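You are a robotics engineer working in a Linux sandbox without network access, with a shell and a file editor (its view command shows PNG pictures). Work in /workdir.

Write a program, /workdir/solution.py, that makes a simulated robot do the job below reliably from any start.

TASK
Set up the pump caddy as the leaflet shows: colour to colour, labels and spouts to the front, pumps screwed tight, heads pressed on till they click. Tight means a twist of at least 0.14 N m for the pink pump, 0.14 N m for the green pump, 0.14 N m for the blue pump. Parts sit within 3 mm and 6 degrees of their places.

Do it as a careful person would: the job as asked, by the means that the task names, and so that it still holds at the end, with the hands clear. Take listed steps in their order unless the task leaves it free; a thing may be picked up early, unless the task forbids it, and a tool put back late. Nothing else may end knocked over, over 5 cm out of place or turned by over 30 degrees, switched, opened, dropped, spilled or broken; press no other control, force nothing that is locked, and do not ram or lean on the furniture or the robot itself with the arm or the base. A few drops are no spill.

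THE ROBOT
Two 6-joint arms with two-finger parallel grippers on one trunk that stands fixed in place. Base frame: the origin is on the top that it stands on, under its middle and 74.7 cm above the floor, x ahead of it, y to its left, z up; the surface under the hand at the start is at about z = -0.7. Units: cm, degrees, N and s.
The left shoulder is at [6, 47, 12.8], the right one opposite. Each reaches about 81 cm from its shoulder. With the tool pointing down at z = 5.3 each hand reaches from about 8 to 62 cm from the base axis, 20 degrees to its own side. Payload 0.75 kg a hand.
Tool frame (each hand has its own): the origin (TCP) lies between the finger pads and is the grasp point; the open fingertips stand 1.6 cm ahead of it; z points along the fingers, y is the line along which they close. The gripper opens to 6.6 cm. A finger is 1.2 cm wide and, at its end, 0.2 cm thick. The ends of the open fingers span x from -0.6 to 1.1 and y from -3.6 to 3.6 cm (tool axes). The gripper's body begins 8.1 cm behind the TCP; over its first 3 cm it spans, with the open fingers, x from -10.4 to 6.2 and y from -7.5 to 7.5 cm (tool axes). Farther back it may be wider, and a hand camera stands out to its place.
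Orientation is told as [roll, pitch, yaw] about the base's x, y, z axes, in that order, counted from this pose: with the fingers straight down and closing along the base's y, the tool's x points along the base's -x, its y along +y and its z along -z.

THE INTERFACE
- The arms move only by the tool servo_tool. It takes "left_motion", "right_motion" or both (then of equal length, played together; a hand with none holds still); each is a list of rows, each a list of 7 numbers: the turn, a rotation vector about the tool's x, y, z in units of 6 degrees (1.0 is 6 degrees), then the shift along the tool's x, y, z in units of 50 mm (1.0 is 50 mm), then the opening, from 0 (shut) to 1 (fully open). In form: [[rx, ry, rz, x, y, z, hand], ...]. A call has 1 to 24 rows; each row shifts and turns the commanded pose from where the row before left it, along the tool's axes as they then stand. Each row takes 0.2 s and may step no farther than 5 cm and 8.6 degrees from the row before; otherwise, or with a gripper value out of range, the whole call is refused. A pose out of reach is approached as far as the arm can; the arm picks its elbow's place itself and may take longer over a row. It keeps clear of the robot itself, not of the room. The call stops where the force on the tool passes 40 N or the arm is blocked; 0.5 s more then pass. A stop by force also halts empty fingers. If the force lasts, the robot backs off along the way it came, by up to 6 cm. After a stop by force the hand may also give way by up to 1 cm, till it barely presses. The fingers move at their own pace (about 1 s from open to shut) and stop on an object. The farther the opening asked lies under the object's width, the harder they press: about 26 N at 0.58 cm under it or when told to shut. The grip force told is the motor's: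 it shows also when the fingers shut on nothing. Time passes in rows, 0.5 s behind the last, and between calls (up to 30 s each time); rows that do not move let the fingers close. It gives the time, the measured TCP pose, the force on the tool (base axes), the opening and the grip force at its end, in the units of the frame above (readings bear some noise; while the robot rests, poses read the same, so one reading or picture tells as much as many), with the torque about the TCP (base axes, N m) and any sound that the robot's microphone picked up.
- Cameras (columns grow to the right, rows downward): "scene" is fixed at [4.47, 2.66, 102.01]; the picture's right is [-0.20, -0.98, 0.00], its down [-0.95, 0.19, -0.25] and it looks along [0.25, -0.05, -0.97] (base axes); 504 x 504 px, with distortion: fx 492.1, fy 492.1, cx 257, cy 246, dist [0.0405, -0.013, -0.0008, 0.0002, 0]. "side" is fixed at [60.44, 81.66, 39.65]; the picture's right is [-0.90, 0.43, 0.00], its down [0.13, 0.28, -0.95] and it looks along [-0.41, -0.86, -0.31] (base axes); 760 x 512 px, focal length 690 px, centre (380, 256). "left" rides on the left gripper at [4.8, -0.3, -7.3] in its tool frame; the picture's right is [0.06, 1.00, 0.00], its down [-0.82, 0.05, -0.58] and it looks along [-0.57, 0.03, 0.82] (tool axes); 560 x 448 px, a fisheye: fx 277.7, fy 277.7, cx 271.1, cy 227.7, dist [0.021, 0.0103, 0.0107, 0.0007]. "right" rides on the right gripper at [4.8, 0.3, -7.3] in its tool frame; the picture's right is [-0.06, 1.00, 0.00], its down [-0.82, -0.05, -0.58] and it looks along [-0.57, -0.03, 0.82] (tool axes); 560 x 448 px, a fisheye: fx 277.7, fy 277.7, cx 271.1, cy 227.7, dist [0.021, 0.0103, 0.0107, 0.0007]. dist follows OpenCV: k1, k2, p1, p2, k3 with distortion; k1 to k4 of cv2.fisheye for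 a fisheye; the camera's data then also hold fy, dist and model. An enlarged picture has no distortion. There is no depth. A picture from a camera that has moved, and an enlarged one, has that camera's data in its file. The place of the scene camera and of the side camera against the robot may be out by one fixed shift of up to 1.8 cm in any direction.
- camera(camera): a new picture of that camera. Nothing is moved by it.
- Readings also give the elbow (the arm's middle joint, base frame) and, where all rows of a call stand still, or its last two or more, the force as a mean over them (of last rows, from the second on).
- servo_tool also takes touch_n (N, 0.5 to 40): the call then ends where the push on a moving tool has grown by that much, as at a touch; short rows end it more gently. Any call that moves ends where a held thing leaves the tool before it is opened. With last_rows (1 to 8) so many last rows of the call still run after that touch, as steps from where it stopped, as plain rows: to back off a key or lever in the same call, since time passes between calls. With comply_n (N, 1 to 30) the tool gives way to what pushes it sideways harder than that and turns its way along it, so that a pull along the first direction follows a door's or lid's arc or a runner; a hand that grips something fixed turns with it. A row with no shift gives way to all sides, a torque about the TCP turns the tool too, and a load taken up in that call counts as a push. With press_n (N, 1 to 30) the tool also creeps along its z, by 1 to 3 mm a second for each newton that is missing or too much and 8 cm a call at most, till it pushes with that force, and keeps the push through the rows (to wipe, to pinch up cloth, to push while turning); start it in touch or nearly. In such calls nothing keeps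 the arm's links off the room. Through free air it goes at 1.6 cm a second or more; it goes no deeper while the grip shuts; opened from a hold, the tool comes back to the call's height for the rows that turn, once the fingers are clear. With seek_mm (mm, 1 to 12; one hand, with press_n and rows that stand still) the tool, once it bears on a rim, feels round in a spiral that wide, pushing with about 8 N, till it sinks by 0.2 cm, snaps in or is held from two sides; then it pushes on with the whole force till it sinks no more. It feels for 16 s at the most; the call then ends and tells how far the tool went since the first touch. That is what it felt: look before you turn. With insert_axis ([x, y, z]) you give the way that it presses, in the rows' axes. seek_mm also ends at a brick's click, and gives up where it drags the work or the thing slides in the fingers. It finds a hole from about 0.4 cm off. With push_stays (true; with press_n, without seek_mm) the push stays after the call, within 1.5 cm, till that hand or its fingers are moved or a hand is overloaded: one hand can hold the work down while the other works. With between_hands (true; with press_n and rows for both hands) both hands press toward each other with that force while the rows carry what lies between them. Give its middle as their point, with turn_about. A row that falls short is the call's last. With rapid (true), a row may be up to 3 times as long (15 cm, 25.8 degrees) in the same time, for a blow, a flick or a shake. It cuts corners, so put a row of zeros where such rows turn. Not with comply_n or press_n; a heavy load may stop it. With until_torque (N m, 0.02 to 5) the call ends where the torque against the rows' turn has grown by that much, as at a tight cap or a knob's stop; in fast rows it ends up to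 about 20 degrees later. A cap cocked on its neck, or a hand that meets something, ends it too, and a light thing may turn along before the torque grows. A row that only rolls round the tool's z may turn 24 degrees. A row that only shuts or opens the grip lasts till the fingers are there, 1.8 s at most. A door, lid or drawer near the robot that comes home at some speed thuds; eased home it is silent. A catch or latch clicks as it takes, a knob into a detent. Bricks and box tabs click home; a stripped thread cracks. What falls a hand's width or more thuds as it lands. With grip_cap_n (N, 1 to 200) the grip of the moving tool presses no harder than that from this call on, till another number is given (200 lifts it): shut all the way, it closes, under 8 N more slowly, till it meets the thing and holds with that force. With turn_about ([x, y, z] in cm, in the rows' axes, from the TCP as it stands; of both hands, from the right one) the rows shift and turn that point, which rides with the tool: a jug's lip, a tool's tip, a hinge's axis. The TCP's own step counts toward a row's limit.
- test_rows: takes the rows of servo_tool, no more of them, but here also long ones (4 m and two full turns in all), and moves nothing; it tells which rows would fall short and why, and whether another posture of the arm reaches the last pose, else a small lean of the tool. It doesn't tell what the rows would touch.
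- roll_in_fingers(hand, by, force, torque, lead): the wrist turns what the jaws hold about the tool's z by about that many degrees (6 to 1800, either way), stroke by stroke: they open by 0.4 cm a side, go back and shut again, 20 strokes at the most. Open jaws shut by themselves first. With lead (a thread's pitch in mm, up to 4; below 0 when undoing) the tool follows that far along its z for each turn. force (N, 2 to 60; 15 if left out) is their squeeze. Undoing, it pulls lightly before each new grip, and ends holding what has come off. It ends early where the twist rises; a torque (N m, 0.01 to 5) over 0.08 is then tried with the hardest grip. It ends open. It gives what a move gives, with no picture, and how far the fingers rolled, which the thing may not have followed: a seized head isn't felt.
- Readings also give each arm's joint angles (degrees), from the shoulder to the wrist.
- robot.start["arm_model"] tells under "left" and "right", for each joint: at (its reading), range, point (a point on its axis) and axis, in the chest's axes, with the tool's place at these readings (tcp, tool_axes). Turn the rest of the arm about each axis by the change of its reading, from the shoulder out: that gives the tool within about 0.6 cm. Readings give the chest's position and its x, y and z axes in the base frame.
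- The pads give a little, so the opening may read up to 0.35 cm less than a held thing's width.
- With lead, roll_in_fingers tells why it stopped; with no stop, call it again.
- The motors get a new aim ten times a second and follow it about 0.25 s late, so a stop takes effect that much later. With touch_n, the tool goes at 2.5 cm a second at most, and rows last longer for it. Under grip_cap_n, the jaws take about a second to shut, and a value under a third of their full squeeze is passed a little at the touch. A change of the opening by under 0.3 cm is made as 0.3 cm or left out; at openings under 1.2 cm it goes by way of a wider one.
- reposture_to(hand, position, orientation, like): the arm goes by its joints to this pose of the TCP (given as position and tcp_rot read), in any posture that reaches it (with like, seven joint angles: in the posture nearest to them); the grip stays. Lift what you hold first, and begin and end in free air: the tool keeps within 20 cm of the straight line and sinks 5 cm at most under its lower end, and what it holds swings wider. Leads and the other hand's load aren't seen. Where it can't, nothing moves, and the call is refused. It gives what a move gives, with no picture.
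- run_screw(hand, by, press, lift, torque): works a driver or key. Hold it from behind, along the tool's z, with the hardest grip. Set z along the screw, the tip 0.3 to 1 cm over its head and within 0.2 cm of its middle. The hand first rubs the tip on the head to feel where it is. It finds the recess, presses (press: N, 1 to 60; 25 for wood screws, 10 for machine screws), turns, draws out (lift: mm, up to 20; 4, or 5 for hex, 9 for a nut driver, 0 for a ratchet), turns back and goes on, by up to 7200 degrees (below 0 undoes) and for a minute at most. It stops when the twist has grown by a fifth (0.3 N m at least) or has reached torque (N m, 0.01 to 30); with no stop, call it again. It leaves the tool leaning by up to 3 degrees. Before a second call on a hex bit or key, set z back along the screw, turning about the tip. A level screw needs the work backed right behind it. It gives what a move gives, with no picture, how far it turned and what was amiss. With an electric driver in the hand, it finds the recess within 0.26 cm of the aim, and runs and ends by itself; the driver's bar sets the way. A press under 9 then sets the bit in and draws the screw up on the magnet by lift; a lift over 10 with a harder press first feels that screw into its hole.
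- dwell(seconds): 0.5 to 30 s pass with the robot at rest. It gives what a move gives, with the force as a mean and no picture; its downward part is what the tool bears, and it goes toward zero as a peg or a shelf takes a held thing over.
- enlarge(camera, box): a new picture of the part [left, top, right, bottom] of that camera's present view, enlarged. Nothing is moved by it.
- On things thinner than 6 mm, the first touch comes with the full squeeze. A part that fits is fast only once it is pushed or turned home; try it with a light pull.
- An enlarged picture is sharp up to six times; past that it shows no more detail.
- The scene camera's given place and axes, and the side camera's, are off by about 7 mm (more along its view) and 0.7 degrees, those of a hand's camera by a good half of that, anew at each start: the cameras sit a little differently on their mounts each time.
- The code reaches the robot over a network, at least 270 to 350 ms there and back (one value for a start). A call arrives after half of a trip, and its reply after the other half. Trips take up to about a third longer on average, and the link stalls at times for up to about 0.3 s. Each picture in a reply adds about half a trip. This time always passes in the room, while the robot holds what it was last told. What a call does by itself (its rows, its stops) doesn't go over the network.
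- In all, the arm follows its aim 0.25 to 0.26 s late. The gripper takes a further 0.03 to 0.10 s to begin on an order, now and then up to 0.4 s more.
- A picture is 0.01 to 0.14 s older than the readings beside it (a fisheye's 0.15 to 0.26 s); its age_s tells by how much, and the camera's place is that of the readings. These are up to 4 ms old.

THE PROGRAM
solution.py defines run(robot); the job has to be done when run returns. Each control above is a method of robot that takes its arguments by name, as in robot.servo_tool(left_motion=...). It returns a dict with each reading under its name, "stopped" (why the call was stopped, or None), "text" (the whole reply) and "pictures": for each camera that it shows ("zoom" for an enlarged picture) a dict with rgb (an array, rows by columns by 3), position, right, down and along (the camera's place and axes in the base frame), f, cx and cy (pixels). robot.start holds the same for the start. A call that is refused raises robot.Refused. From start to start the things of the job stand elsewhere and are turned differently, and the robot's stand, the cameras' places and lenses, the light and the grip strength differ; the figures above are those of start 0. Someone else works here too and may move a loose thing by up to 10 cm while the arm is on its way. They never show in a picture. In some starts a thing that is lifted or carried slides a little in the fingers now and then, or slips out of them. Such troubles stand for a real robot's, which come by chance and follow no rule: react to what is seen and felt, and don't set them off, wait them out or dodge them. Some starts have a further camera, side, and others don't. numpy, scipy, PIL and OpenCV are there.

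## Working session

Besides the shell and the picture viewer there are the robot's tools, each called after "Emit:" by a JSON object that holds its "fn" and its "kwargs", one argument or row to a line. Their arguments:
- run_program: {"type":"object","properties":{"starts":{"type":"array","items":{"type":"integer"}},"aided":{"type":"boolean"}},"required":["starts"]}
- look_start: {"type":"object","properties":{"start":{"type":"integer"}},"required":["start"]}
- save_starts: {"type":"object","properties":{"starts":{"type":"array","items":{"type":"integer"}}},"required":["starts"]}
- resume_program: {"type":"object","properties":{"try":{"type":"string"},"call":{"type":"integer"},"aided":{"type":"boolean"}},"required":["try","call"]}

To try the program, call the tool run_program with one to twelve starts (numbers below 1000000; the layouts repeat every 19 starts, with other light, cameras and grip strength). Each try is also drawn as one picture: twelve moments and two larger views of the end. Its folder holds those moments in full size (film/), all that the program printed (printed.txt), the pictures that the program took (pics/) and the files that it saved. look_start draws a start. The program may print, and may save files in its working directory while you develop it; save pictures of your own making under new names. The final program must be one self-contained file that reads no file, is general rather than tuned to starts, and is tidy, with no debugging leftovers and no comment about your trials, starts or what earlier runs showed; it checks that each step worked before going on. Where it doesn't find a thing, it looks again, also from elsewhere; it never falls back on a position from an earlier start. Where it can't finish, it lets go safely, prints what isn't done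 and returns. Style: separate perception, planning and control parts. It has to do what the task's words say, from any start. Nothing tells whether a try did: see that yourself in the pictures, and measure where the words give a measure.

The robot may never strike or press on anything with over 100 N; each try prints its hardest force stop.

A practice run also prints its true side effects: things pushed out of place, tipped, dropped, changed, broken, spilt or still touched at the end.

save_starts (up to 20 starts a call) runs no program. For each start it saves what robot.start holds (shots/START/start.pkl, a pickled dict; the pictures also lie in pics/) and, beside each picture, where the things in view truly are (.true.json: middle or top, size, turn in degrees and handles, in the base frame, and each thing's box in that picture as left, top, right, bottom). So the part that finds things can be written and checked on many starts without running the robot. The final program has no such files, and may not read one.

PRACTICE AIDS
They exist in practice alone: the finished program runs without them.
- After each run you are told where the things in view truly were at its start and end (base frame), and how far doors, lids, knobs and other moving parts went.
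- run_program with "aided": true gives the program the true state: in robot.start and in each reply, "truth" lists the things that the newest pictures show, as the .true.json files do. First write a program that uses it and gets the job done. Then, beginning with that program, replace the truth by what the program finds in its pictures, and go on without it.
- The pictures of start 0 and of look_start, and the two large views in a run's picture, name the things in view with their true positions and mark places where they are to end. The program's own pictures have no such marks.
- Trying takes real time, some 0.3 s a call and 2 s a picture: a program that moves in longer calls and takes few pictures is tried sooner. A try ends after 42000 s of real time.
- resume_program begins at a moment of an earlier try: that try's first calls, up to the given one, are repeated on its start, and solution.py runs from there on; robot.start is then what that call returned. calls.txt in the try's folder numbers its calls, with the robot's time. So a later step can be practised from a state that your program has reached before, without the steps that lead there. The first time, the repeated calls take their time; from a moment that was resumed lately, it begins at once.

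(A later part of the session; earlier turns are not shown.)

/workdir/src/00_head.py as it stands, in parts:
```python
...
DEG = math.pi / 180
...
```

```bash
cd /workdir && cat src/40_sight.py src/50_planning.py
```

```text
# ======================================================================================
# Perception: the scene camera
# ======================================================================================

def resting_spread(part, place, shift, turn_deg, loose=1.0):
    """The covariance of a part's pose as it rests on something; `loose` scales its height and tilt."""
    tilt = (0.5 if tilt_of(place) < 25 * DEG else 3.0) * loose
    return spread([shift, shift, 0.4 * loose], [tilt, tilt, turn_deg])


def nearest_turn(part, place, like):
    """Of the poses that look the same as `place`, the one turned most like `like`."""
    twist = (inverse(place) @ like)[:3, :3]
    turn = math.atan2(twist[1, 0] - twist[0, 1], twist[0, 0] + twist[1, 1])
    return place @ pose(rot(Z * (round(turn / part.period) * part.period if part.period else turn)))


def face_colours(picture, bottle, things):
    """For each side of a bottle, from the front round to the right: +1 a label, -1 plain, 0 not seen."""
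    eye, verdicts = picture.pose[:3, 3], np.zeros(4)
    patch = np.array([[x, -BOTTLE_WIDTH / 2, z] for x in np.linspace(-1.2, 1.2, 5) for z in np.linspace(3.2, 6.0, 6)])
    for k in range(4):
        side = bottle.pose @ pose(rot(Z * k * math.pi / 2))
        points = apply(side, patch)
        pixels = picture.project(points)
        shown = picture.shows(pixels) & (unit(eye - points) @ -side[:3, 1] > 0.2)
        if shown.any():
            shown[shown] = ~hidden(eye, points[shown], things)
        if shown.sum() >= 8 and np.sqrt(np.linalg.eigvalsh(np.cov(pixels[shown].T))[0]) > 1.5:
            coloured = picture.sample(picture.mask(bottle.colour), pixels[shown]).mean()
            verdicts[k] = 1 if coloured < 0.55 else -1 if coloured > 0.85 else 0
    return verdicts


class SceneCamera:
    """Finds the caddy and the parts from above."""

    def __init__(self, robot):
        self.robot = robot
        self.world, self.picture, self.raw = None, None, None
        self.placing = np.eye(4)  # from the camera's told pose to its true pose in the world
        self.board_saturation = None

    def shoot(self):
        self.raw = self.robot.camera(camera="scene")["pictures"]["scene"]
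        self.picture = Picture(self.raw)
        self.picture.pose = self.placing @ self.picture.told
        return self.picture

    def enlarge(self, points, border):
        """An enlarged picture of these points, with the same white as the whole one."""
        whole = self.picture
        pixels = whole.project(points)
        half = np.ptp(pixels, axis=0).max() / 2 + border * whole.f[0] / whole.pose[2, 3]
        half = np.clip(half, whole.size.min() / 12, whole.size.min() / 2 - 1)
        middle = np.clip((pixels.min(0) + pixels.max(0)) / 2, half, whole.size - 1 - half)
        box = [int(round(value)) for value in (*(middle - half), *(middle + half))]
        data = self.robot.enlarge(camera="scene", box=box)["pictures"]["zoom"]
        same = whole.rgb[box[1]:box[3], box[0]:box[2]].mean((0, 1))
        picture = Picture(data, data["rgb"].mean((0, 1)) / same)
        picture.pose = self.placing @ picture.told
        return picture

    def find_caddy(self):
        """Sets up the world about the caddy. Gives None if no caddy shows."""
        self.placing = np.eye(4)
        whole = self.shoot()
        for closer in (False, True):
            self.placing, whole.pose = np.eye(4), whole.told
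            view = self.enlarge(box_corners((15, 45), (-25, 25), (0,)), 3) if closer else whole
            for place, order in caddy_guesses(view, 0.0)[:3]:
                caddy = Thing("caddy", caddy_shape(order), np.eye(4))
                self.placing = inverse(place)
                whole.pose = self.placing @ whole.told
                near = self.enlarge(caddy.shape.vertices, 3)
                fit = Fit(near, [caddy], spread(2.0, [0.7, 0.7, 3.0]), reaches=(14, 8, 4, 2.5))
                if fit.support["caddy"] > 0.55:
                    self.placing = near.pose @ inverse(near.told)
                    whole.pose = self.placing @ whole.told
                    round_it = whole.project(oblong(0, 0, 0, *CADDY_SIZE[:2] + 5, 3))
                    self.board_saturation = float(np.median(whole.sample(whole.hsv[..., 1], round_it)))
                    self.world = World(order, self.placing)
                    return self.world
        return None

    def search(self, picture, part):
        others = [t for t in self.world.things(part) if t is not self.world.rack]
        return Search(picture, part, others, picture.pose[2, 3], self.board_saturation)

    def still_there(self, part):
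        if part.pose is None:
            return False
        score, place = self.search(self.picture, part).match(part.pose, 4)
        return score > 0.62 and np.linalg.norm(place[:3, 3] - part.pose[:3, 3]) < 0.7

    def find(self, part, near):
        """Searches the last picture for a loose part, likelier close to the point `near`, and checks it enlarged."""
        def merit(match):
            return match[0] - 0.003 * np.linalg.norm(match[1][:2, 3] - near[:2])

        best, looked_at = None, []
        for _, guess in sorted(self.search(self.picture, part).candidates(), key=merit, reverse=True)[:5]:
            middle = apply(guess, part.middle)
            if any(np.linalg.norm(middle - point) < 4 for point in looked_at):
                continue
            looked_at.append(middle)
            picture = self.enlarge(apply(guess, part.shape.vertices), 3)
            for score, place in self.search(picture, part).candidates()[:3]:
                others = [t.at(seen=False) for t in self.world.things(part)]
                fit = Fit(picture, [part.at(place, resting_spread(part, place, 0.5, 8))] + others, reaches=(10, 6, 3))
                worth = merit((0.5 * (score + fit.support[part.name]), place))
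                log(part.name, "cand %.2f sup %.2f" % (score, fit.support[part.name]), place[:3, 3])
                if score > 0.55 and (not best or worth > best[0]):
                    best = worth, fit.poses[part.name], picture
            if best and best[0] > 0.68:
                break
        if not best or best[0] < 0.45:
            part.pose = None
            return False
        part.pose = best[1]
        if isinstance(part, Bottle):
            part.faces = face_colours(best[2], part, self.world.things(part))
        return True

    def survey(self):
        """Brings the poses of the loose parts up to date."""
        self.shoot()
        world = self.world
        loose = [p for p in (*world.bottles, *world.heads, *world.pumps, world.trough) if not p.seated]
        moved = [(p, np.zeros(3) if p.pose is None else p.pose[:3, 3]) for p in loose if not self.still_there(p)]
        for part, _ in moved:
            part.pose = None
        for part, near in moved:
            self.find(part, near)
        if world.rack is None:
            world.add_rack()


# ======================================================================================
# Perception: the hand cameras
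# ======================================================================================

class HandCamera:
    """Measures, from close by, where its hand truly is and how the parts lie."""

    def __init__(self, robot, arm, world):
        self.robot, self.arm, self.world = robot, arm, world
        self.white, self.picture = None, None

    def shoot(self):
        arm = self.arm
        data = self.robot.camera(camera=arm.side)["pictures"][arm.side]
        self.picture = Picture(data, self.white)
        arm.q = arm.kinematics.refine(arm.q, self.picture.told @ inverse(arm.told_mount))
        self.picture.pose = arm.tool @ arm.calibration.mount
        return self.picture

    def riders(self):
        arm = self.arm
        fingers = Thing("fingers", fingers_shape(round(arm.width, 1)), arm.tool, seen=False)
        return [fingers] + ([arm.held.at(arm.load, seen=False)] if arm.held else [])

    def scenery(self, *without):
        return [t.at(seen=False) for t in self.world.things(self.arm.held, *without)]

    def fix_hand(self):
        """Corrects the hand's pose by the caddy in the last picture. Tells whether enough of the caddy showed."""
        arm, picture, caddy = self.arm, self.picture, self.world.caddy
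        doubt = arm.calibration.camera_spread(arm.q)
        blur = picture.f[0] * (np.sqrt(np.trace(doubt[3:, 3:])) + np.sqrt(np.trace(doubt[:3, :3])) / 25)
        reaches = [r for r in (45, 30, 20, 12) if r < 2.5 * blur] + [6, 3, 2]
        before = picture.pose
        fit = Fit(picture, [caddy.at()] + self.scenery(caddy), doubt, reaches, riders=self.riders())
        log("fix", arm.side, "sup %.2f n %d" % (fit.support["caddy"], fit.count["caddy"]), fmt(twist_between(before, picture.pose)), reaches[0])
        keep_picture(picture, fit)
        if fit.support["caddy"] < 0.6 or fit.count["caddy"] < 40:
            picture.pose = before
            return False
        seen_alone = np.linalg.inv(fit.weight - 0.99 * fit.prior_weight)
        arm.calibration.add_sighting(arm.q, picture.pose, seen_alone)
        arm.correction = picture.pose @ inverse(arm.calibration.camera(arm.q)[0])
        return True

    def fix_mount(self):
        """Finds the camera's place on the hand from the open fingers in the last picture."""
        arm, picture = self.arm, self.picture
        seen_from, picture.pose = picture.pose, arm.calibration.mount
        fingers = Thing("fingers", fingers_shape(round(arm.width, 2)), np.eye(4))
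        fit = Fit(picture, [fingers], spread(0.3, 0.35), reaches=(14, 8, 4, 2))
        log("mount", "sup %.2f" % fit.support["fingers"], fmt(twist_between(arm.told_mount, picture.pose)))
        if fit.support["fingers"] > 0.6:
            arm.calibration.add_mount_sighting(picture.pose, fit.spreads["camera"] + spread(0.03, 0.05))
        picture.pose = seen_from

    def measure(self, part, place, doubt, reaches):
        """Fits a part to the last picture. Gives its pose and the share of its edges that were met."""
        others = [t for t in self.scenery(part) + self.riders() if t.name != part.name]
        fit = Fit(self.picture, [part.at(place, doubt)] + others, None, reaches, spacing=4.0)
        log("measure", part.name, "sup %.2f n %d" % (fit.support[part.name], fit.count[part.name]), fmt(twist_between(place, fit.poses[part.name])))
        keep_picture(self.picture, fit)
        return fit.poses[part.name], fit.support[part.name] if fit.count[part.name] > 12 else 0.0


# ======================================================================================
# Planning
# ======================================================================================

FINGER_SKIN = np.vstack([Solid(FINGER_WEDGE).skin(0.5), Solid(FINGER_KNUCKLE).skin(1.2)])
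BODY_SKIN = np.vstack([solid.skin(1.8) for solid in HAND_BODY.solids])
FOREARM_RADIUS = 4.0


def finger_points(opening):
    one = FINGER_SKIN + [0, opening / 2, 0]
    return np.vstack([one, one * [1, -1, 1]])


class Space:
    """Tells how near points come to a set of things."""

    def __init__(self, things):
        placed = [(solid, thing.pose) for thing in things for solid in thing.shape.solids]
        self.middles = np.array([apply(T, solid.middle) for solid, T in placed])
        self.radii = np.array([solid.radius for solid, _ in placed])
        self.normals = [solid.normals @ T[:3, :3].T for solid, T in placed]
        self.offsets = [solid.offsets + normals @ T[:3, 3] for (solid, T), normals in zip(placed, self.normals)]

    def clearance(self, points, limit=4.0):
        bounds = cdist(self.middles, points) - self.radii[:, None]
        for k in np.flatnonzero(bounds.min(1) < limit):
            near = points[bounds[k] < limit]
            if len(near):
                limit = min(limit, (near @ self.normals[k].T - self.offsets[k]).max(1).min())
        return limit


def strain(q):
    """How awkward a posture is for precise work; infinite where the arm should not go."""
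    if q is None or not (abs(q[0]) < 120 and -95 < q[1] < 66 and 27 < q[2] < 165 and abs(q[3]) < 150
                         and 14 < q[4] < 123 and abs(q[5]) < 168):
        return math.inf
    return (max(0, 55 - q[2]) / 25) ** 2 + (max(0, 40 - q[4]) / 25) ** 2 + (q[3] / 110) ** 2 + 0.4 * (q[5] / 165) ** 4


def arm_clearance(arm, space, q, opening, load=None):
    """How near the hand, its load (points in the tool's frame) and the forearm come to things."""
    tool = arm.tool_at(q)
    points = [finger_points(opening), BODY_SKIN] + ([load] if load is not None else [])
    joints = apply(arm.calibration.base, arm.kinematics.chain(q)[1][[2, 4]])
    return min(space.clearance(apply(tool, np.vstack(points))),
               space.clearance(np.linspace(*joints, 9), 4.0 + FOREARM_RADIUS) - FOREARM_RADIUS)


def stride(arm, start, end):
    """About how far the hand's outer parts move between two postures."""
    poses = [arm.kinematics.forward(q) for q in np.linspace(start, end, 5)]
    twists = np.array([twist_between(a, b) for a, b in zip(poses, poses[1:])])
    return np.linalg.norm(twists[:, :3], axis=1).sum(), np.linalg.norm(twists[:, 3:], axis=1).sum()


def raised(arm, q, level):
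    """The posture with the tool no lower than the level, drawn towards the shoulder if need be."""
    tool = arm.tool_at(q)
    if tool[2, 3] > level - 0.5:
        return q
    inward = unit((arm.shoulder - tool[:3, 3]) * [1, 1, 0])
    for pull in range(0, 21, 2):
        higher = arm.solve(shifted(tool, Z * (level - tool[2, 3]) + inward * pull))
        if strain(higher) < math.inf:
            return higher
    return None


def plan_route(arm, world, goal, margin=2.0):
    """Postures between which the joints can move evenly to the goal without touching anything."""
    space = Space(world.obstacles(arm.held))
    load = apply(arm.hold, arm.held.shape.skin) if arm.held else None

    @functools.lru_cache(maxsize=None)
    def clearance(q):
        return arm_clearance(arm, space, np.array(q), arm.width, load)

    ends = [(arm.tool_at(q)[:3, 3], min(margin, clearance(tuple(q)) - 0.15)) for q in (arm.q, goal)]

    def free(start, end):
        shift, turn = stride(arm, start, end)
        for q in np.linspace(start, end, 2 + int((shift + 12 * turn) / 1.5)):
            here = arm.tool_at(q)[:3, 3]
            needed = min([margin] + [gap for point, gap in ends if np.linalg.norm(here - point) < 12])
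            if clearance(tuple(q)) < needed:
                return False
        return True

    lowest = min(point[2] for point, _ in ends)
    for level in np.arange(lowest, 46, 3.0):
        route = [arm.q, raised(arm, arm.q, level), raised(arm, goal, level), goal]
        if all(q is not None for q in route) and all(free(a, b) for a, b in zip(route, route[1:])):
            return [q for last, q in zip(route, route[1:]) if q is not last]
    raise Trouble(f"the {arm.side} arm has no free way")


class Leg:
    """One arm takes a part as it lies at `start` and sets it down at `end`."""

    def __init__(self, arm, grip, start, end, cost, final):
        self.arm, self.grip, self.start, self.end, self.cost, self.final = arm, grip, start, end, cost, final


class GripPlanner:
    """Chooses the arm and the grip for moving a part, by way of a free spot if no one grip will do."""

    APPROACH = 5.0  # the straight stretch along the fingers before a grip and after letting go
    RELAY_COST = 3.0

    def __init__(self, arms, world, part):
        self.arms, self.world, self.part = arms, world, part
        self.space = Space(world.obstacles(part))
        self.own_space = Space([part.at(np.eye(4))])

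    def fits(self, grip):
        """Whether the open hand slides over the part to this grip without meeting it."""
        points = np.vstack([finger_points(self.opening(grip)), BODY_SKIN])
        return all(self.own_space.clearance(apply(grip.tool, points - Z * back)) > 0.2 for back in (0, 1.5, 3))

    def opening(self, grip):
        return min(grip.width + self.part.spare, FULL_OPENING)

    def cost_at(self, arm, grip, place):
        """What it costs to take or leave the part at this pose; infinite if that cannot be done."""
        tool = place @ grip.tool
        if tool[2, 2] > -0.2:
            return math.inf
        poses = (tool, tool @ pose(position=-Z * self.APPROACH), shifted(tool, Z * self.part.lift(place)))
        postures = []
        for T in poses:
            postures.append(arm.solve(T))
            if strain(postures[-1]) == math.inf or abs(postures[-1] - postures[0]).max() > 45:
                return math.inf
        opening = self.opening(grip)
        tips = self.space.clearance(apply(tool, finger_points(opening)))
        body = min(self.space.clearance(apply(tool, BODY_SKIN)), arm_clearance(arm, self.space, postures[1], opening) + 0.4)
        if tips < 0.1 or body < 0.8:
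            return math.inf
        return 0.5 * (strain(postures[0]) + max(map(strain, postures))) + max(0, 0.5 - tips) + max(0, 2 - body)

    def best_at(self, arm, grip, place):
        """The cheapest of the equal ways in which the part can be thought turned at this pose."""
        ways = [place @ pose(rot(Z * turn)) for turn in self.part.turns]
        return min(((self.cost_at(arm, grip, way), way) for way in ways), key=lambda option: option[0])

    def options(self, place, extra_cost):
        found = []
        for arm, grip in itertools.product(self.arms, filter(self.fits, self.part.grips)):
            cost, way = self.best_at(arm, grip, place)
            if cost < math.inf:
                found.append((cost + extra_cost(arm, grip), arm, grip, way))
        return sorted(found, key=lambda option: option[0])

    def spots(self):
        """Upright poses on free parts of the work top, those with the most room first."""
        part = self.part
        space = Space(self.world.things(part))
        found = []
        for x, y in itertools.product(np.arange(-24, 20, 4), (-16.0, -6.0, 0.0, 6.0, 12.0, 16.0)):
            if ground_level(x, y) > 0:
                continue
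            for yaw in np.arange(0, part.FULL_TURN / len(part.turns), 30 * DEG):
                place = part.resting(Z, yaw, x, y, ground_level(x, y))
                points = apply(place, part.shape.skin)
                room = min(space.clearance(points), np.linalg.norm(points[:, :2] - self.world.base[:2, 3], axis=1).min() - 9)
                if room > 2.0 and abs(points[:, 1] - BOARD_FRONT).min() > 1.0:
                    found.append((0.3 * (4 - room) + 0.02 * np.linalg.norm(place[:2, 3] - part.seat[:2, 3]), place))
        return sorted(found, key=lambda spot: spot[0])

    def plan(self, setbacks):
        """The next leg of the part's way to its seat. `setbacks` counts the failures of each arm and grip."""
        part = self.part
        takes = self.options(part.pose, lambda arm, grip: 0.3 * grip.cost + setbacks.get((arm, grip), 0))
        leaves = self.options(part.seat, lambda arm, grip: grip.cost)
        legs = [Leg(arm, grip, start, end, first + last, True)
                for first, arm, grip, start in takes for last, other, same, end in leaves
                if other is arm and same is grip and (part.upright or isinstance(part, Pump))]
        best = min(legs, key=lambda leg: leg.cost, default=None)
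        if takes and leaves and not isinstance(part, Pump):
            for spot_cost, spot in self.spots():
                least = self.RELAY_COST + spot_cost + takes[0][0] + leaves[0][0]
                if best and best.cost < least + (0 if best.final else 1.0):
                    break
                onward = self.cheapest(leaves, spot)
                inward = onward and self.cheapest(takes, spot)
                if inward:
                    cost, arm, grip, start, end = inward
                    leg = Leg(arm, grip, start, end, self.RELAY_COST + spot_cost + cost + onward[0], False)
                    best = leg if not best or leg.cost < best.cost else best
        if not best:
            raise Trouble(f"no arm can bring the {part.name} to its place")
        return best

    def cheapest(self, options, place):
        """The cheapest of these options that also works at this pose."""
        best = None
        for cost, arm, grip, way in options:
            if best and best[0] < cost:
                break
            more, turned = self.best_at(arm, grip, place)
            if more < math.inf and (not best or cost + more < best[0]):
                best = (cost + more, arm, grip, way, turned)
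        return best


def aimed_view(arm, target, azimuth, slope, distance):
    """The tool's pose from which the hand camera looks at a point from that bearing and slope (0: from above)."""
    outward = np.array([math.cos(azimuth), math.sin(azimuth), 0])
    eye = target + distance * (outward * math.sin(slope) + Z * math.cos(slope))
    lean = slope - 25 * DEG
    along = -Z * math.cos(lean) - outward * math.sin(lean)
    closing = np.cross(outward, Z)
    R = np.c_[np.cross(closing, along), closing, along]
    return pose(R, eye - R @ arm.calibration.mount[:3, 3])


def plan_views(arm, world, target, slopes, distance, margin):
    """Postures from which the hand camera sees a point, each with its strain and the camera's place."""
    space, views = Space(world.obstacles()), []
    for azimuth, slope in itertools.product(np.arange(0, 360, 20) * DEG, slopes):
        tool = aimed_view(arm, target, azimuth, slope * DEG, distance)
        q = arm.solve(tool)
        if strain(q) < math.inf and arm_clearance(arm, space, q, FULL_OPENING) > margin:
            views.append((strain(q), q, apply(tool, arm.calibration.mount[:3, 3])))
    return sorted(views, key=lambda view: view[0])
```

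```bash
cd /workdir && cat src/60_control.py src/70_task.py dev/rec.py dev/exp_shapes.py dev/kv.py dev/dv.py dev/shapefit.py dev/build.py
```

```text
# ======================================================================================
# Control
# ======================================================================================

class Friction:
    """Each joint stops short of its aim: by `centre` plus or minus `half`, as it was moving. Both are tracked."""

    def __init__(self):
        self.state = np.c_[np.zeros(6), [0.17, 0.95, 0.5, 0.15, 0.25, 0.2]]
        self.covariance = np.array([np.diag([0.6, 0.1 + 0.15 * half]) ** 2 for half in self.state[:, 1]])

    def lead(self, ways):
        return self.state[:, 0] + ways * self.state[:, 1]

    def learn(self, ways, lags, travel):
        self.covariance[:, 0, 0] += 0.04 ** 2 + min(0.01 * travel, 0.3) ** 2
        for joint in np.flatnonzero(ways):
            h, P = np.array([1, ways[joint]]), self.covariance[joint]
            gain = P @ h / (h @ P @ h + 0.12 ** 2)
            self.state[joint] += gain * np.clip(lags[joint] - h @ self.state[joint], -1.2, 1.2)
            self.covariance[joint] = P - np.outer(gain, h @ P)
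        self.state[:, 1] = np.clip(self.state[:, 1], 0.05, 1.8)


def told_tool(reply, side):
    turn = Rotation.from_euler("xyz", reply[side + "_tcp_rot"], degrees=True).as_matrix()
    return pose(turn @ FINGERS_DOWN, reply[side + "_position"])


class Arm:
    """One arm with its hand and camera. Poses are the tool's true ones, in the world."""

    ROW_SHIFT, ROW_TURN, ROWS = 4.8, 8.3 * DEG, 24

    def __init__(self, robot, side):
        self.robot, self.side = robot, side
        self.kinematics = Kinematics(robot.start, side)
        self.told_mount = inverse(told_tool(robot.start, side)) @ Picture(robot.start["pictures"][side]).told
        self.calibration = Calibration(self.kinematics, np.eye(4), self.told_mount)
        self.friction = Friction()
        self.aim = told_tool(robot.start, side)  # where the motors are told to put the tool, in the base frame
        self.aim_known = False
        self.opening = FULL_OPENING
        self.correction = np.eye(4)  # from the calibrated pose to the one that the last picture showed
        self.held, self.hold = None, None  # the part in the fingers and its pose in the tool's frame
        self.read(robot.start)

    def read(self, reply):
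        self.reply = reply
        q = np.array(reply[self.side + "_joint angles"])[Kinematics.JOINTS]
        self.q = self.kinematics.refine(q, told_tool(reply, self.side))
        self.width = reply[self.side + "_width"]
        self.force = self.calibration.base[:3, :3] @ reply[self.side + "_contact_force"]
        return reply["stopped"] if "stopped" in reply else None

    def tool_at(self, q):
        return self.correction @ self.calibration.tool(q)

    @property
    def tool(self):
        return self.tool_at(self.q)

    @property
    def load(self):
        """The pose of the held part."""
        return self.tool @ self.hold

    @property
    def shoulder(self):
        return apply(self.calibration.base, self.kinematics.shoulder)

    def solve(self, target):
        return self.calibration.solve(inverse(self.correction) @ target)

    def reset_aim(self):
        """Makes the motors' aim known again; to be done in free air."""
        turn = Rotation.from_matrix(self.aim[:3, :3] @ FINGERS_DOWN).as_euler("xyz", degrees=True)
        try:
            self.read(self.robot.reposture_to(hand=self.side, position=self.aim[:3, 3].tolist(), orientation=turn.tolist()))
            self.aim_known = True
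        except self.robot.Refused:
            pass

    def send(self, aims, **options):
        """Plays aims of the tool in the base frame, one a row where they are near enough. Tells why it stopped."""
        steps, last = [], self.aim
        for end in aims:
            twist = twist_between(last, end)
            count = math.ceil(max(np.linalg.norm(twist[:3]) / self.ROW_SHIFT,
                                  np.linalg.norm(twist[3:]) / self.ROW_TURN, 1e-6))
            steps += [nudged(last, twist * (k + 1) / count) for k in range(count)]
            last = end
        for first in range(0, len(steps), self.ROWS):
            batch = [self.aim] + steps[first:first + self.ROWS]
            moves = [inverse(a) @ b for a, b in zip(batch, batch[1:])]
            rows = [[*(rot_vector(T[:3, :3]) / (6 * DEG)).tolist(), *(T[:3, 3] / 5).tolist(),
                     float(self.opening / FULL_OPENING)] for T in moves]
            stopped = self.read(self.robot.servo_tool(**{self.side + "_motion": rows}, **options))
            self.aim = batch[-1]
            if stopped:
                self.aim, self.aim_known = self.aim_after_stop(batch, stopped), False
                return stopped
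        return None

    def aim_after_stop(self, batch, stopped):
        """After a touch the aim lies on the rows' line as far as the tool got; else it is the measured pose."""
        here = self.kinematics.forward(self.q)
        row = re.search(r"row (\d+)", stopped)
        if "row's line" not in stopped or not row:
            return here
        moving = [k for k in range(1, min(int(row.group(1)), len(batch) - 1) + 1)
                  if np.linalg.norm(batch[k][:3, 3] - batch[k - 1][:3, 3]) > 1e-4]
        if not moving:
            return batch[0]
        start, end = batch[moving[-1] - 1], batch[moving[-1]]
        way = unit(end[:3, 3] - start[:3, 3])
        return shifted(end, way * (way @ (here[:3, 3] - end[:3, 3])))

    def follow(self, path, free=True, **options):
        """Leads the joints along a path, one posture a row, each ahead by what its friction takes."""
        aims, ways, turned_at, start = [], np.zeros(6), self.q.copy(), self.q
        for q in path:
            moved = q - turned_at
            ways = np.where(abs(moved) > 0.05, np.sign(moved), ways)
            turned_at = np.where((abs(moved) > 0.05) | (moved * ways > 0), q, turned_at)
            aims.append(q + self.friction.lead(ways))
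        stopped = self.send([self.kinematics.forward(q) for q in aims + aims[-1:] * 2], **options)
        if free and not stopped:
            self.friction.learn(ways, aims[-1] - self.q, abs(self.q - start).max())
        return stopped

    def travel(self, route):
        """Moves the joints evenly from posture to posture, easing off at each."""
        if not self.aim_known:
            self.reset_aim()
        path, last, pace = [], self.q, 0.7 if self.held else 0.95
        for q in route:
            shift, turn = stride(self, last, q)
            rows = max(shift / self.ROW_SHIFT, turn / self.ROW_TURN) / pace
            speeds = np.minimum(np.minimum(np.arange(1, rows + 3), np.arange(1, rows + 3)[::-1]), 2.5)
            path += [last + (q - last) * share for share in np.cumsum(speeds) / speeds.sum()]
            last = q
        if self.follow(path):
            raise Trouble(f"the {self.side} arm met something on its way")

    def straight(self, target, step):
        """Postures that lead the tool straight to the target, `step` apart."""
        start = self.tool
        twist = twist_between(start, target)
        count = math.ceil(max(np.linalg.norm(twist[:3]), 15 * np.linalg.norm(twist[3:]), 1e-6) / step)
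        path = [self.solve(nudged(start, twist * (k + 1) / count)) for k in range(count)]
        if any(q is None or np.any(q < self.kinematics.limits[:, 0]) or np.any(q > self.kinematics.limits[:, 1])
               for q in path) or abs(np.diff([self.q] + path, axis=0)).max() > 25:
            raise Trouble(f"the {self.side} arm cannot reach there")
        return path

    def move(self, target, step=1.2):
        if self.follow(self.straight(target, step)):
            raise Trouble(f"the {self.side} hand met something")

    def feel(self, target, force, step=0.4):
        """Moves straight towards the target until the push has grown by the force. Tells whether it has."""
        return bool(self.follow(self.straight(target, step), free=False, touch_n=force))

    def settle(self, target, point=(0, 0, 0), shift=0.05, turn=0.4 * DEG, tries=4):
        """Corrects the last small error, as it shows sideways at a point of the tool's frame."""
        for _ in range(tries):
            miss = apply(target, point) - apply(self.tool, point)
            if np.linalg.norm(miss * [1, 1, 0.3]) < shift and np.linalg.norm(twist_between(self.tool, target)[3:]) < turn:
                break
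            self.move(target)

    def set_opening(self, opening, **options):
        self.opening = float(np.clip(opening, 0, FULL_OPENING))
        self.send([self.aim], **options)


# ======================================================================================
# The job
# ======================================================================================

PARKED = np.array([-24.0, -25.0, 105.0, 0.0, 100.0, -24.0])  # each arm beside its own shoulder, out of the view


class Job:
    def __init__(self, robot):
        self.robot = robot
        self.arms = [Arm(robot, side) for side in SIDES]
        self.scene = SceneCamera(robot)
        self.world, self.eyes = None, {}

    def go(self, arm, goal, margin=2.0):
        arm.travel(plan_route(arm, self.world, goal, margin))

    def park(self, arm):
        if abs(arm.q - PARKED).max() > 8:
            self.go(arm, PARKED)
        arm.correction = np.eye(4)

    def prepare(self):
        for arm in self.arms:
            arm.travel([raised(arm, arm.q, 26), PARKED])
        self.world = self.scene.find_caddy()
        if self.world is None:
            raise Trouble("the caddy is not to be seen")
        for arm in self.arms:
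            arm.calibration = Calibration(arm.kinematics, self.world.base, arm.told_mount)
            self.eyes[arm] = HandCamera(self.robot, arm, self.world)
        self.scene.survey()
        for arm in self.arms:
            self.calibrate(arm)
            self.park(arm)

    def calibrate(self, arm):
        """Looks at the caddy from postures as unlike as may be, to learn how the arm's readings err."""
        eye, used, good = self.eyes[arm], [], 0
        while good < 4 and len(used) < 8:
            first = good == 0
            views = plan_views(arm, self.world, CADDY_SIZE * Z, (15, 30) if first else (10, 28, 45),
                               27 if first else 21, 3.9 if first else 2.5)
            if not views:
                break
            q = max(views, key=lambda view: min([np.linalg.norm(view[1] - q) for q in used] + [90]) - 30 * view[0])[1]
            used.append(q)
            self.go(arm, q, 3.5 if first else 2.0)
            log("view", arm.side, q, len(views))
            picture = eye.shoot()
            if first:
                eye.fix_mount()
                picture.pose = arm.tool @ arm.calibration.mount
            if eye.fix_hand():
                good += 1
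                eye.white = picture.white if eye.white is None else eye.white
        log("calib", arm.calibration.values[:12], arm.calibration.values[12:18], arm.calibration.values[18:])
        if good < 2:
            raise Trouble(f"the {arm.side} hand's camera does not make out the caddy")

import pickle
class Rec:
    def __init__(s,robot): s.r=robot; s.start=robot.start; s.Refused=robot.Refused; s.log=[('start',{},dict(robot.start))]; s.truth={}; s.note(robot.start); globals()['REC']=s
    def note(s,o):
        for t in o.get('truth') or []: s.truth[t['name']]=t
    def __getattr__(s,n):
        def f(**k):
            o=getattr(s.r,n)(**k); s.log.append((n,k,dict(o))); s.note(o); return o
        return f
    def save(s): pickle.dump(s.log,open('log.pkl','wb')); pickle.dump(KEPT,open('kept.pkl','wb'))
np.set_printoptions(precision=2,suppress=True,linewidth=190,floatmode='fixed',sign=' ')
def rpy2R(rpy): return Rotation.from_euler('xyz',rpy,degrees=True).as_matrix()@FINGERS_DOWN
def fmt(tw): return str(tw/np.r_[1,1,1,DEG,DEG,DEG])
KEPT=[]; REC=None; LOGFILE=open('log.txt','w')
def log(*a):
    print('[%d]'%(len(REC.log)-1) if REC else '',*a,file=LOGFILE,flush=True)
def keep_picture(p,fit):
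    marks=[]
    for thing,points,normals,targets,sure,trust in fit.matches:
        marks.append(np.c_[p.project(apply(thing.pose,points)),fit.misses(thing,points,normals,targets),sure])
    KEPT.append(dict(call=len(REC.log)-1 if REC else 0,told=p.told,pose=p.pose,white=p.white,marks=np.vstack(marks) if marks else np.zeros((0,4)),things=[(t.name,t.pose,t.seen) for t in fit.things]))
def run(robot):
    rb=Rec(robot)
    try:
        job=Job(rb); job.prepare(); W=job.world
        for p in W.parts: log(p.name,None if p.pose is None else (p.pose[:3,3],round(yaw_of(p.pose)/DEG)),getattr(p,'faces',''))
        for arm,parts in zip(job.arms,([W.trough,*W.bottles[:2]],[W.trough,W.heads[0],W.heads[1],W.pumps[0],W.pumps[2]])):
            eye=job.eyes[arm]
            for part in parts:
                used=[]; mid=apply(part.pose,part.middle)
                for k in range(4):
                    views=plan_views(arm,W,mid,[(10,25),(40,55),(65,75,55),(25,40,55)][k],17 if part.kind in('bottle','trough') else 14,1.5)
                    if not views: continue
                    s,q,e=max(views,key=lambda v:min([np.linalg.norm(v[2]-u) for u in used]+[15])-3*v[0]); used.append(e)
                    try: job.go(arm,q)
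                    except Trouble as t: log(t); continue
                    eye.shoot(); eye.fix_hand()
                    P,sup=eye.measure(part,part.pose,resting_spread(part,part.pose,0.5,5),(14,8,4,2))
                    if sup>0.5: part.pose=P
            job.park(arm)
    finally: rb.save()
# usage: kv.py RUN cols height crop(0/1) call[,call..]|name  -> v/a.png
from dv import *
def load(run):
    d=glob.glob(f'/workdir/runs/{run}*')[0]
    return pickle.load(open(d+'/log.pkl','rb')),pickle.load(open(d+'/kept.pkl','rb'))
def pic(L,e):
    data=list(L[e['call']][2]['pictures'].values())[0]; p=Picture(data,e['white']); p.pose=e['pose']; return p
def overlay(L,es,k=2,crop=False,marks=True):
    p=pic(L,es[-1]); im=cv2.resize(bgr(p),None,fx=k,fy=k,interpolation=cv2.INTER_CUBIC)
    for e in es if marks else ():
        for x,y,m,s in e['marks']: cv2.circle(im,(int((x+.5)*k*16-8),int((y+.5)*k*16-8)),8*k,(0,255,0) if abs(m)<1.3 and s>.25 else (0,0,255) if s>.25 else (255,0,255),-1,cv2.LINE_AA,4)
    m=es[-1]['marks']
    if crop and len(m):
        c=(m[:,:2].min(0)+m[:,:2].max(0))/2*k; r=int((np.ptp(m[:,:2],axis=0).max()/2+15)*k); x,y=c.astype(int)
        im=cv2.copyMakeBorder(im,r,r,r,r,0)[y:y+2*r,x:x+2*r]
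    return im
if __name__=='__main__':
    run,cols,h,crop,sel=sys.argv[1:6]; L,K=load(run)
    if sel[0].isdigit(): calls=[int(c) for c in sel.split(',')]
    else: calls=sorted({e['call'] for e in K if sel in e['things'][0][0]})
    ims=[]
    for c in calls:
        es=[e for e in K if e['call']==c]
        ims.append(overlay(L,es,3 if int(crop) else 2,int(crop)) if es else np.ascontiguousarray(list(L[c][2]['pictures'].values())[0]['rgb'][...,::-1]))
    sheet(ims,'/workdir/v/a.png',int(cols),int(h),[str(c) for c in calls])
import glob,pickle,sys,json,time
for _p in sorted(glob.glob('/workdir/src/*.py')): exec(compile(open(_p).read(),_p,'exec'))
from sheet import sheet
np.set_printoptions(precision=2,suppress=True,linewidth=190,floatmode='fixed',sign=' ')
def rpy2R(rpy): return Rotation.from_euler('xyz',rpy,degrees=True).as_matrix()@FINGERS_DOWN
def read_pose(o,h): return pose(rpy2R(o[h+'_tcp_rot']),o[h+'_position'])
def bgr(p): return np.ascontiguousarray((np.clip(p.rgb*0.9,0,1)*255).astype(np.uint8)[...,::-1])
def draw(p,fit=None,things=(),k=2):
    im=cv2.resize(bgr(p),None,fx=k,fy=k,interpolation=cv2.INTER_CUBIC)
    def dot(u,c): cv2.circle(im,(int((u[0]+.5)*k*16-8),int((u[1]+.5)*k*16-8)),18,c,-1,cv2.LINE_AA,4)
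    if fit:
        for thing,points,normals,targets,sure,trust in fit.matches:
            px=p.project(apply(thing.pose,points)); m=fit.misses(thing,points,normals,targets)
            for u,mm,s in zip(px,m,sure): dot(u,(0,255,0) if abs(mm)<1.3 and s>.25 else (0,0,255) if s>.25 else (255,0,255))
    for t in things:
        eye=apply(inverse(t.pose),p.pose[:3,3])
        for line in [s.outline(eye) for s in t.shape.solids]+[m.points for m in t.shape.marks]:
            line=np.vstack([np.linspace(a,b,6) for a,b in zip(line,np.roll(line,-1,0))])
            px=np.clip(p.project(apply(t.pose,line)),-3000,3000); cv2.polylines(im,[((px+.5)*k*16-8).astype(np.int32)],True,(0,255,255),1,cv2.LINE_AA,4)
    return im
def truth_pose(c,yaw,h): return level_pose(c[0],c[1],c[2]-h,yaw*DEG)
from dv import *
def lines_of(p,thing):
    eye=apply(inverse(thing.pose),p.pose[:3,3]); out=[]
    for src,line in [(s,s.outline(eye)) for s in thing.shape.solids if s.edge]+[(m,m.points) for m in thing.shape.marks]:
        n=max(2,int(160/len(line)))
        line=np.vstack([np.linspace(a,b,max(n,int(np.linalg.norm(a-b)/0.4)),endpoint=False) for a,b in zip(line,np.roll(line,-1,0))])
        out.append(p.project(apply(thing.pose,line)))
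    return out
def sdist(px,line):
    a=line;b=np.roll(line,-1,0);d=b-a;L=(d*d).sum(1)+1e-12
    t=np.clip(((px[:,None]-a)*d).sum(-1)/L,0,1);v=px[:,None]-(a+t[...,None]*d);D=(v*v).sum(-1);k=D.argmin(1);r=np.arange(len(px))
    area=np.sign((a[:,0]*b[:,1]-a[:,1]*b[:,0]).sum())
    return np.sqrt(D[r,k])*np.sign(v[r,k,0]*d[k,1]-v[r,k,1]*d[k,0])*area
def shapefit(build,params,views,rounds=3,step=0.02,prior=0.3):
    """views: list of dict(p=Picture, pose, spread, others=[Things], colour)"""
    names=list(params); x=np.array([params[n] for n in names],float); x0=x.copy()
    for r in range(rounds):
        H=np.eye(len(x))/prior**2; g=H@(x0-x); rs=[]; cache={}
        def shp(c,k):
            if (c,k) not in cache:
                y=x.copy()
                if k>=0: y[k]+=step
                cache[c,k]=build(dict(zip(names,y)),c)
            return cache[c,k]
        for v in views:
            p=v['p'];c=v.get('colour'); th=Thing('t',shp(c,-1),v['pose'],v['spread'])
            f=Fit(p,[th]+v.get('others',[]),None,reaches=(4,2.5)); v['fit']=f; th=f.things[0]
            if r>0 or True: v['last']=th.pose
            L0=lines_of(p,th); px=[];w=[]
            for thing,pts,nrm,tg,sure,trust in f.matches:
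                if thing is not th: continue
                m=f.misses(thing,pts,nrm,tg); k=sure>.4
                if not k.any(): continue
                u=p.project(apply(thing.pose,pts)); li=int(np.argmin([abs(sdist(u,l)).mean() for l in L0]))
                px.append((li,(u+nrm*m[:,None])[k])); w.append(sure[k]*trust)
            if not px: continue
            def res(t):
                L=lines_of(p,t); return np.concatenate([sdist(u,L[li]) for li,u in px])
            r0=res(th); w=np.concatenate(w)/(1+(r0/0.8)**2)**2; rs.append(r0)
            E=np.diag([.01,.01,.01,.001,.001,.001])
            Jp=np.array([(res(th.at(nudged(th.pose,e)))-r0)/e.sum() for e in E]).T
            Jx=np.array([(res(Thing('t',shp(c,k),th.pose))-r0)/step for k in range(len(x))]).T
            Pi=np.linalg.inv(v['spread']); A=Jp.T@(Jp*w[:,None])+Pi; B=Jp.T@(Jx*w[:,None]); gp=-Jp.T@(r0*w)+Pi@twist_between(th.pose,v['pose'])
            H+=Jx.T@(Jx*w[:,None])-B.T@np.linalg.solve(A,B); g+=-Jx.T@(r0*w)-B.T@np.linalg.solve(A,gp)
        x=x+np.linalg.solve(H,g); rs=np.concatenate(rs)
        print('round',r,'median |res| %.3f'%np.median(abs(rs)),len(rs))
    sd=np.sqrt(np.diag(np.linalg.inv(H)))
    print(', '.join('%s=%.3f(%.3f)'%t for t in zip(names,x,sd))); return dict(zip(names,x))
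import glob,sys
parts=sorted(glob.glob('/workdir/src/*.py'))+sys.argv[1:]
open('/workdir/solution.py','w').write(''.join(open(p).read() for p in parts))
```

```bash
cd /workdir/dev && cat >> dv.py <<'EOF'
def fmt(tw): return str(tw/np.r_[1,1,1,DEG,DEG,DEG])
VERBOSE=[False]
def log(*a):
    if VERBOSE[0]: print(*a)
def keep_picture(*a): pass
EOF
cat ../runs/010_start0/log.txt | cut -c1-150 | grep -v "view\|cand" | head -120; cat sheet.py
```

```text
[19] mount sup 0.68 [-0.03 -0.12  0.62 -0.00  0.13  0.05]
[19] fix left sup 0.39 n 102 [-2.56 -0.97  0.93 -1.65 -3.78 -1.81] 45
[21] mount sup 0.66 [-0.03 -0.11  0.62 -0.00  0.16  0.08]
[21] fix left sup 0.92 n 274 [ 2.65 -1.95  0.39  1.38  0.03  0.03] 45
[24] fix left sup 0.89 n 336 [ 0.59  0.35  0.10  0.29 -0.04 -0.04] 12
[27] fix left sup 0.93 n 316 [-0.05 -0.08  0.06  0.09  0.18 -0.84] 12
[29] fix left sup 0.93 n 301 [-0.59 -0.44 -0.27 -0.11  0.08  0.27] 12
[29] calib [-0.25 -1.01  1.50 -1.18 -0.96 -1.66  0.00 -0.15 -0.18  0.27 -0.28  0.00] [ 4.00 -2.04  0.16 -0.00 -0.00  0.02] [ 0.02 -0.10  0.58  0.00  0
[32] mount sup 0.73 [-0.33 -0.25  0.06  0.12 -0.01 -0.05]
[32] fix right sup 0.92 n 237 [ 2.62 -2.11  0.09 -1.38  0.59 -2.96] 45
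[34] fix right sup 0.91 n 274 [ 0.04 -0.04 -0.14 -0.05 -0.23 -0.01] 20
[37] fix right sup 0.93 n 303 [-0.05 -0.13 -0.06 -0.05 -0.25 -0.03] 12
[39] fix right sup 0.91 n 335 [-0.03  0.06  0.04 -0.06  0.07  0.02] 6
[39] calib [-0.14  0.10 -0.05  1.28 -0.05  1.98  0.00  0.20 -0.00  0.01 -0.02 -0.00] [ 2.50 -1.65  0.24 -0.00  0.00 -0.01] [-0.34 -0.25  0.07  0.00 -0
[40] trough (array([ 0.06, 14.90, -1.00]), 0) 
[40] pink bottle (array([-28.42,  -2.45,  -0.59]), 71) [ 1.00  0.00  0.00  0.00]
[40] green bottle (array([-16.24,   8.22,  -0.86]), 31) [ 1.00  0.00  0.00  0.00]
[40] blue bottle (array([-32.12,   9.34,   2.33]), -73) [ 0.00 -1.00 -1.00  0.00]
[40] pink pump (array([25.39, -3.00,  8.77]), -1) 
[40] green pump (array([ 25.38,  10.95,   8.75]), 4) 
[40] blue pump (array([ 25.39,   3.99,   8.77]), -4) 
[40] pink head (array([ 17.46,   4.00,   0.23]), 0) 
[40] green head (array([17.58, -2.88, -0.19]), 0) 
[40] blue head (array([17.54, 11.09, -0.10]), 0) 
[43] fix left sup 0.61 n 61 [ 0.09 -0.00 -0.04  0.05  0.02 -0.03] 6
[43] measure trough sup 0.61 n 80 [ 0.13 -0.26 -0.26 -0.06 -0.04 -0.17]
[45] fix left sup 0.16 n 24 [-0.04 -0.01 -0.01 -0.01  0.05 -0.12] 6
[45] measure trough sup 0.38 n 47 [-0.20 -0.06 -0.19  0.03 -0.04 -0.97]
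[47] fix left sup 0.65 n 37 [-0.16 -0.06 -0.12  0.22  0.02 -0.14] 6
[47] measure trough sup 0.67 n 82 [-0.81 -0.02  0.35 -0.02  0.00  0.71]
[49] fix left sup 0.00 n 0 [ 0.00  0.00  0.00  0.00  0.00  0.00] 6
[49] measure pink bottle sup 0.43 n 53 [ 0.16 -0.53  0.16  0.03  0.02  0.33]
[51] fix left sup 0.00 n 0 [ 0.00  0.00  0.00  0.00  0.00  0.00] 12
[51] measure pink bottle sup 0.74 n 100 [-1.06 -0.73  0.24 -0.37  0.05  2.78]
[54] fix left sup 0.69 n 82 [-0.16  0.42 -0.04 -0.16  0.45  0.33] 12
[54] measure pink bottle sup 0.25 n 35 [ 0.06  0.44  0.05  0.13 -0.07  0.41]
[56] fix left sup 0.09 n 3 [-0.00  0.06 -0.03  0.10  0.20  0.01] 6
[56] measure pink bottle sup 0.10 n 13 [-0.03 -0.46 -0.05 -0.00 -0.01 -1.37]
[59] fix left sup 0.92 n 155 [ 0.16  0.01  0.08 -0.02 -0.35 -0.26] 6
[59] measure green bottle sup 0.56 n 75 [ 0.11  0.05  0.20 -0.26  0.31  0.89]
[61] fix left sup 0.58 n 31 [ 0.05  0.05  0.01  0.12 -0.08  0.00] 6
[61] measure green bottle sup 0.49 n 64 [-1.03 -0.22 -0.28 -0.20  0.15  3.29]
[64] fix left sup 0.40 n 31 [-0.03  0.00 -0.02  0.04  0.29 -0.13] 6
[64] measure green bottle sup 0.38 n 49 [ 0.42 -0.54 -0.00  0.25  0.03  2.53]
[66] fix left sup 0.94 n 109 [-0.09  0.17 -0.06  0.28  0.30  0.18] 6
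[66] measure green bottle sup 0.58 n 76 [-0.08 -0.58  0.34  0.26 -0.14 -0.68]
[70] fix right sup 0.90 n 98 [ 0.00 -0.00  0.01  0.06  0.01  0.03] 6
[70] measure trough sup 0.96 n 151 [ 0.11  0.15  0.25 -0.23  0.07 -0.29]
[72] fix right sup 0.57 n 60 [ 0.00 -0.00 -0.03  0.04 -0.12 -0.04] 12
[72] measure trough sup 0.90 n 114 [ 0.35 -0.40  0.51  0.27  0.30 -0.15]
[75] fix right sup 0.62 n 99 [-0.09  0.06 -0.02  0.08  0.01 -0.24] 12
[75] measure trough sup 0.93 n 84 [-0.02  0.87 -0.28 -0.51 -0.09  0.82]
[78] fix right sup 0.85 n 51 [ 0.06 -0.01  0.01  0.05 -0.09 -0.08] 6
[78] measure trough sup 0.79 n 96 [ 0.13 -0.20  0.40 -0.02 -0.34 -0.83]
[80] fix right sup 0.70 n 49 [ 0.02  0.06 -0.01  0.04 -0.11 -0.05] 6
[80] measure pink head sup 0.91 n 63 [ 0.06 -0.00 -0.00 -0.00 -0.01 -0.07]
[83] fix right sup 0.77 n 94 [ 0.02 -0.09 -0.02  0.06 -0.05  0.19] 6
[83] measure pink head sup 0.97 n 72 [ 0.07  0.06 -0.30  0.05  0.05  1.16]
[85] fix right sup 0.79 n 96 [-0.02 -0.02  0.00  0.11 -0.04  0.05] 6
[85] measure pink head sup 0.99 n 71 [ 0.00  0.00  0.00  0.06  0.05  0.09]
[89] fix right sup 0.86 n 106 [-0.01  0.02  0.03  0.05 -0.11 -0.03] 6
[89] measure pink head sup 1.00 n 66 [-0.07 -0.02  0.08  0.17  0.04 -1.35]
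[91] fix right sup 0.93 n 175 [ 0.02 -0.01  0.04  0.03  0.10 -0.01] 6
[91] measure green head sup 0.96 n 69 [-0.14  0.00  0.09  0.02  0.04  0.52]
[94] fix right sup 0.94 n 98 [ 0.02  0.03 -0.07 -0.15 -0.10 -0.00] 6
[94] measure green head sup 0.96 n 70 [ 0.19 -0.01  0.02  0.08  0.07  0.89]
[96] fix right sup 0.46 n 7 [-0.00 -0.02 -0.07 -0.04 -0.14  0.02] 6
[96] measure green head sup 1.00 n 45 [-0.05  0.23  0.02 -0.24 -0.03 -1.60]
[98] fix right sup 0.92 n 87 [-0.03  0.02  0.01  0.05  0.04 -0.03] 6
[98] measure green head sup 0.91 n 64 [ 0.04 -0.10 -0.13 -0.11  0.05 -0.42]
[100] fix right sup 0.82 n 101 [ 0.00  0.01  0.02  0.05  0.03 -0.03] 6
[100] measure pink pump sup 0.88 n 59 [ 0.10  0.04 -0.24  0.04  0.11  0.47]
[103] fix right sup 0.96 n 42 [ 0.03  0.01 -0.01 -0.03 -0.10  0.04] 6
[103] measure pink pump sup 0.41 n 29 [ 0.01  0.06  0.02 -0.04  0.04 -0.17]
[106] fix right sup 0.00 n 0 [ 0.00  0.00  0.00  0.00  0.00  0.00] 6
[106] measure pink pump sup 0.51 n 36 [-0.17 -0.16  0.10  0.08 -0.05  0.22]
[109] fix right sup 0.93 n 93 [ 0.01 -0.00 -0.02  0.00 -0.01 -0.01] 6
[109] measure pink pump sup 0.36 n 25 [ 0.06  0.14 -0.13 -0.00 -0.02 -0.09]
[111] fix right sup 0.58 n 12 [-0.00  0.00  0.01  0.00  0.04  0.00] 6
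[111] measure blue pump sup 0.85 n 61 [ 0.17  0.09 -0.27  0.08  0.05  0.60]
[113] fix right sup 0.00 n 0 [ 0.00  0.00  0.00  0.00  0.00  0.00] 6
[113] measure blue pump sup 0.79 n 56 [-0.19 -0.07  0.05  0.07 -0.11  0.08]
[116] fix right sup 0.84 n 121 [ 0.02  0.01 -0.00 -0.02 -0.02 -0.01] 6
[116] measure blue pump sup 0.52 n 37 [ 0.16 -0.04 -0.09  0.00  0.07  0.18]
[119] fix right sup 0.75 n 20 [-0.01 -0.01  0.03 -0.01  0.07  0.04] 6
[119] measure blue pump sup 0.80 n 57 [ 0.02  0.00  0.08  0.13 -0.02 -0.74]
import sys,cv2,numpy as np
def sheet(ims,out,cols=3,h=None,names=None):
    ims=[cv2.imread(i) if isinstance(i,str) else i for i in ims]
    if h: ims=[cv2.resize(i,(int(i.shape[1]*h/i.shape[0]),h),interpolation=cv2.INTER_AREA if h<i.shape[0] else cv2.INTER_CUBIC) for i in ims]
    H=max(i.shape[0] for i in ims);W=max(i.shape[1] for i in ims)
    rows=(len(ims)+cols-1)//cols;S=np.zeros((rows*H,cols*W,3),np.uint8)
    for k,i in enumerate(ims):
        y,x=k//cols*H,k%cols*W;S[y:y+i.shape[0],x:x+i.shape[1]]=i
        if names: cv2.putText(S,names[k],(x+3,y+14),0,0.5,(0,255,255),1)
    cv2.imwrite(out,S)
if __name__=='__main__':
    cols=int(sys.argv[1]);h=int(sys.argv[2]) or None;f=sys.argv[3:]
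    sheet(f,'/workdir/v/a.png',cols,h,[x.split('/')[-1][:-4] for x in f])
```

```bash
cd /workdir/dev && python3 kv.py 010_start0 4 420 1 bottle
```

```text
(no output)
```

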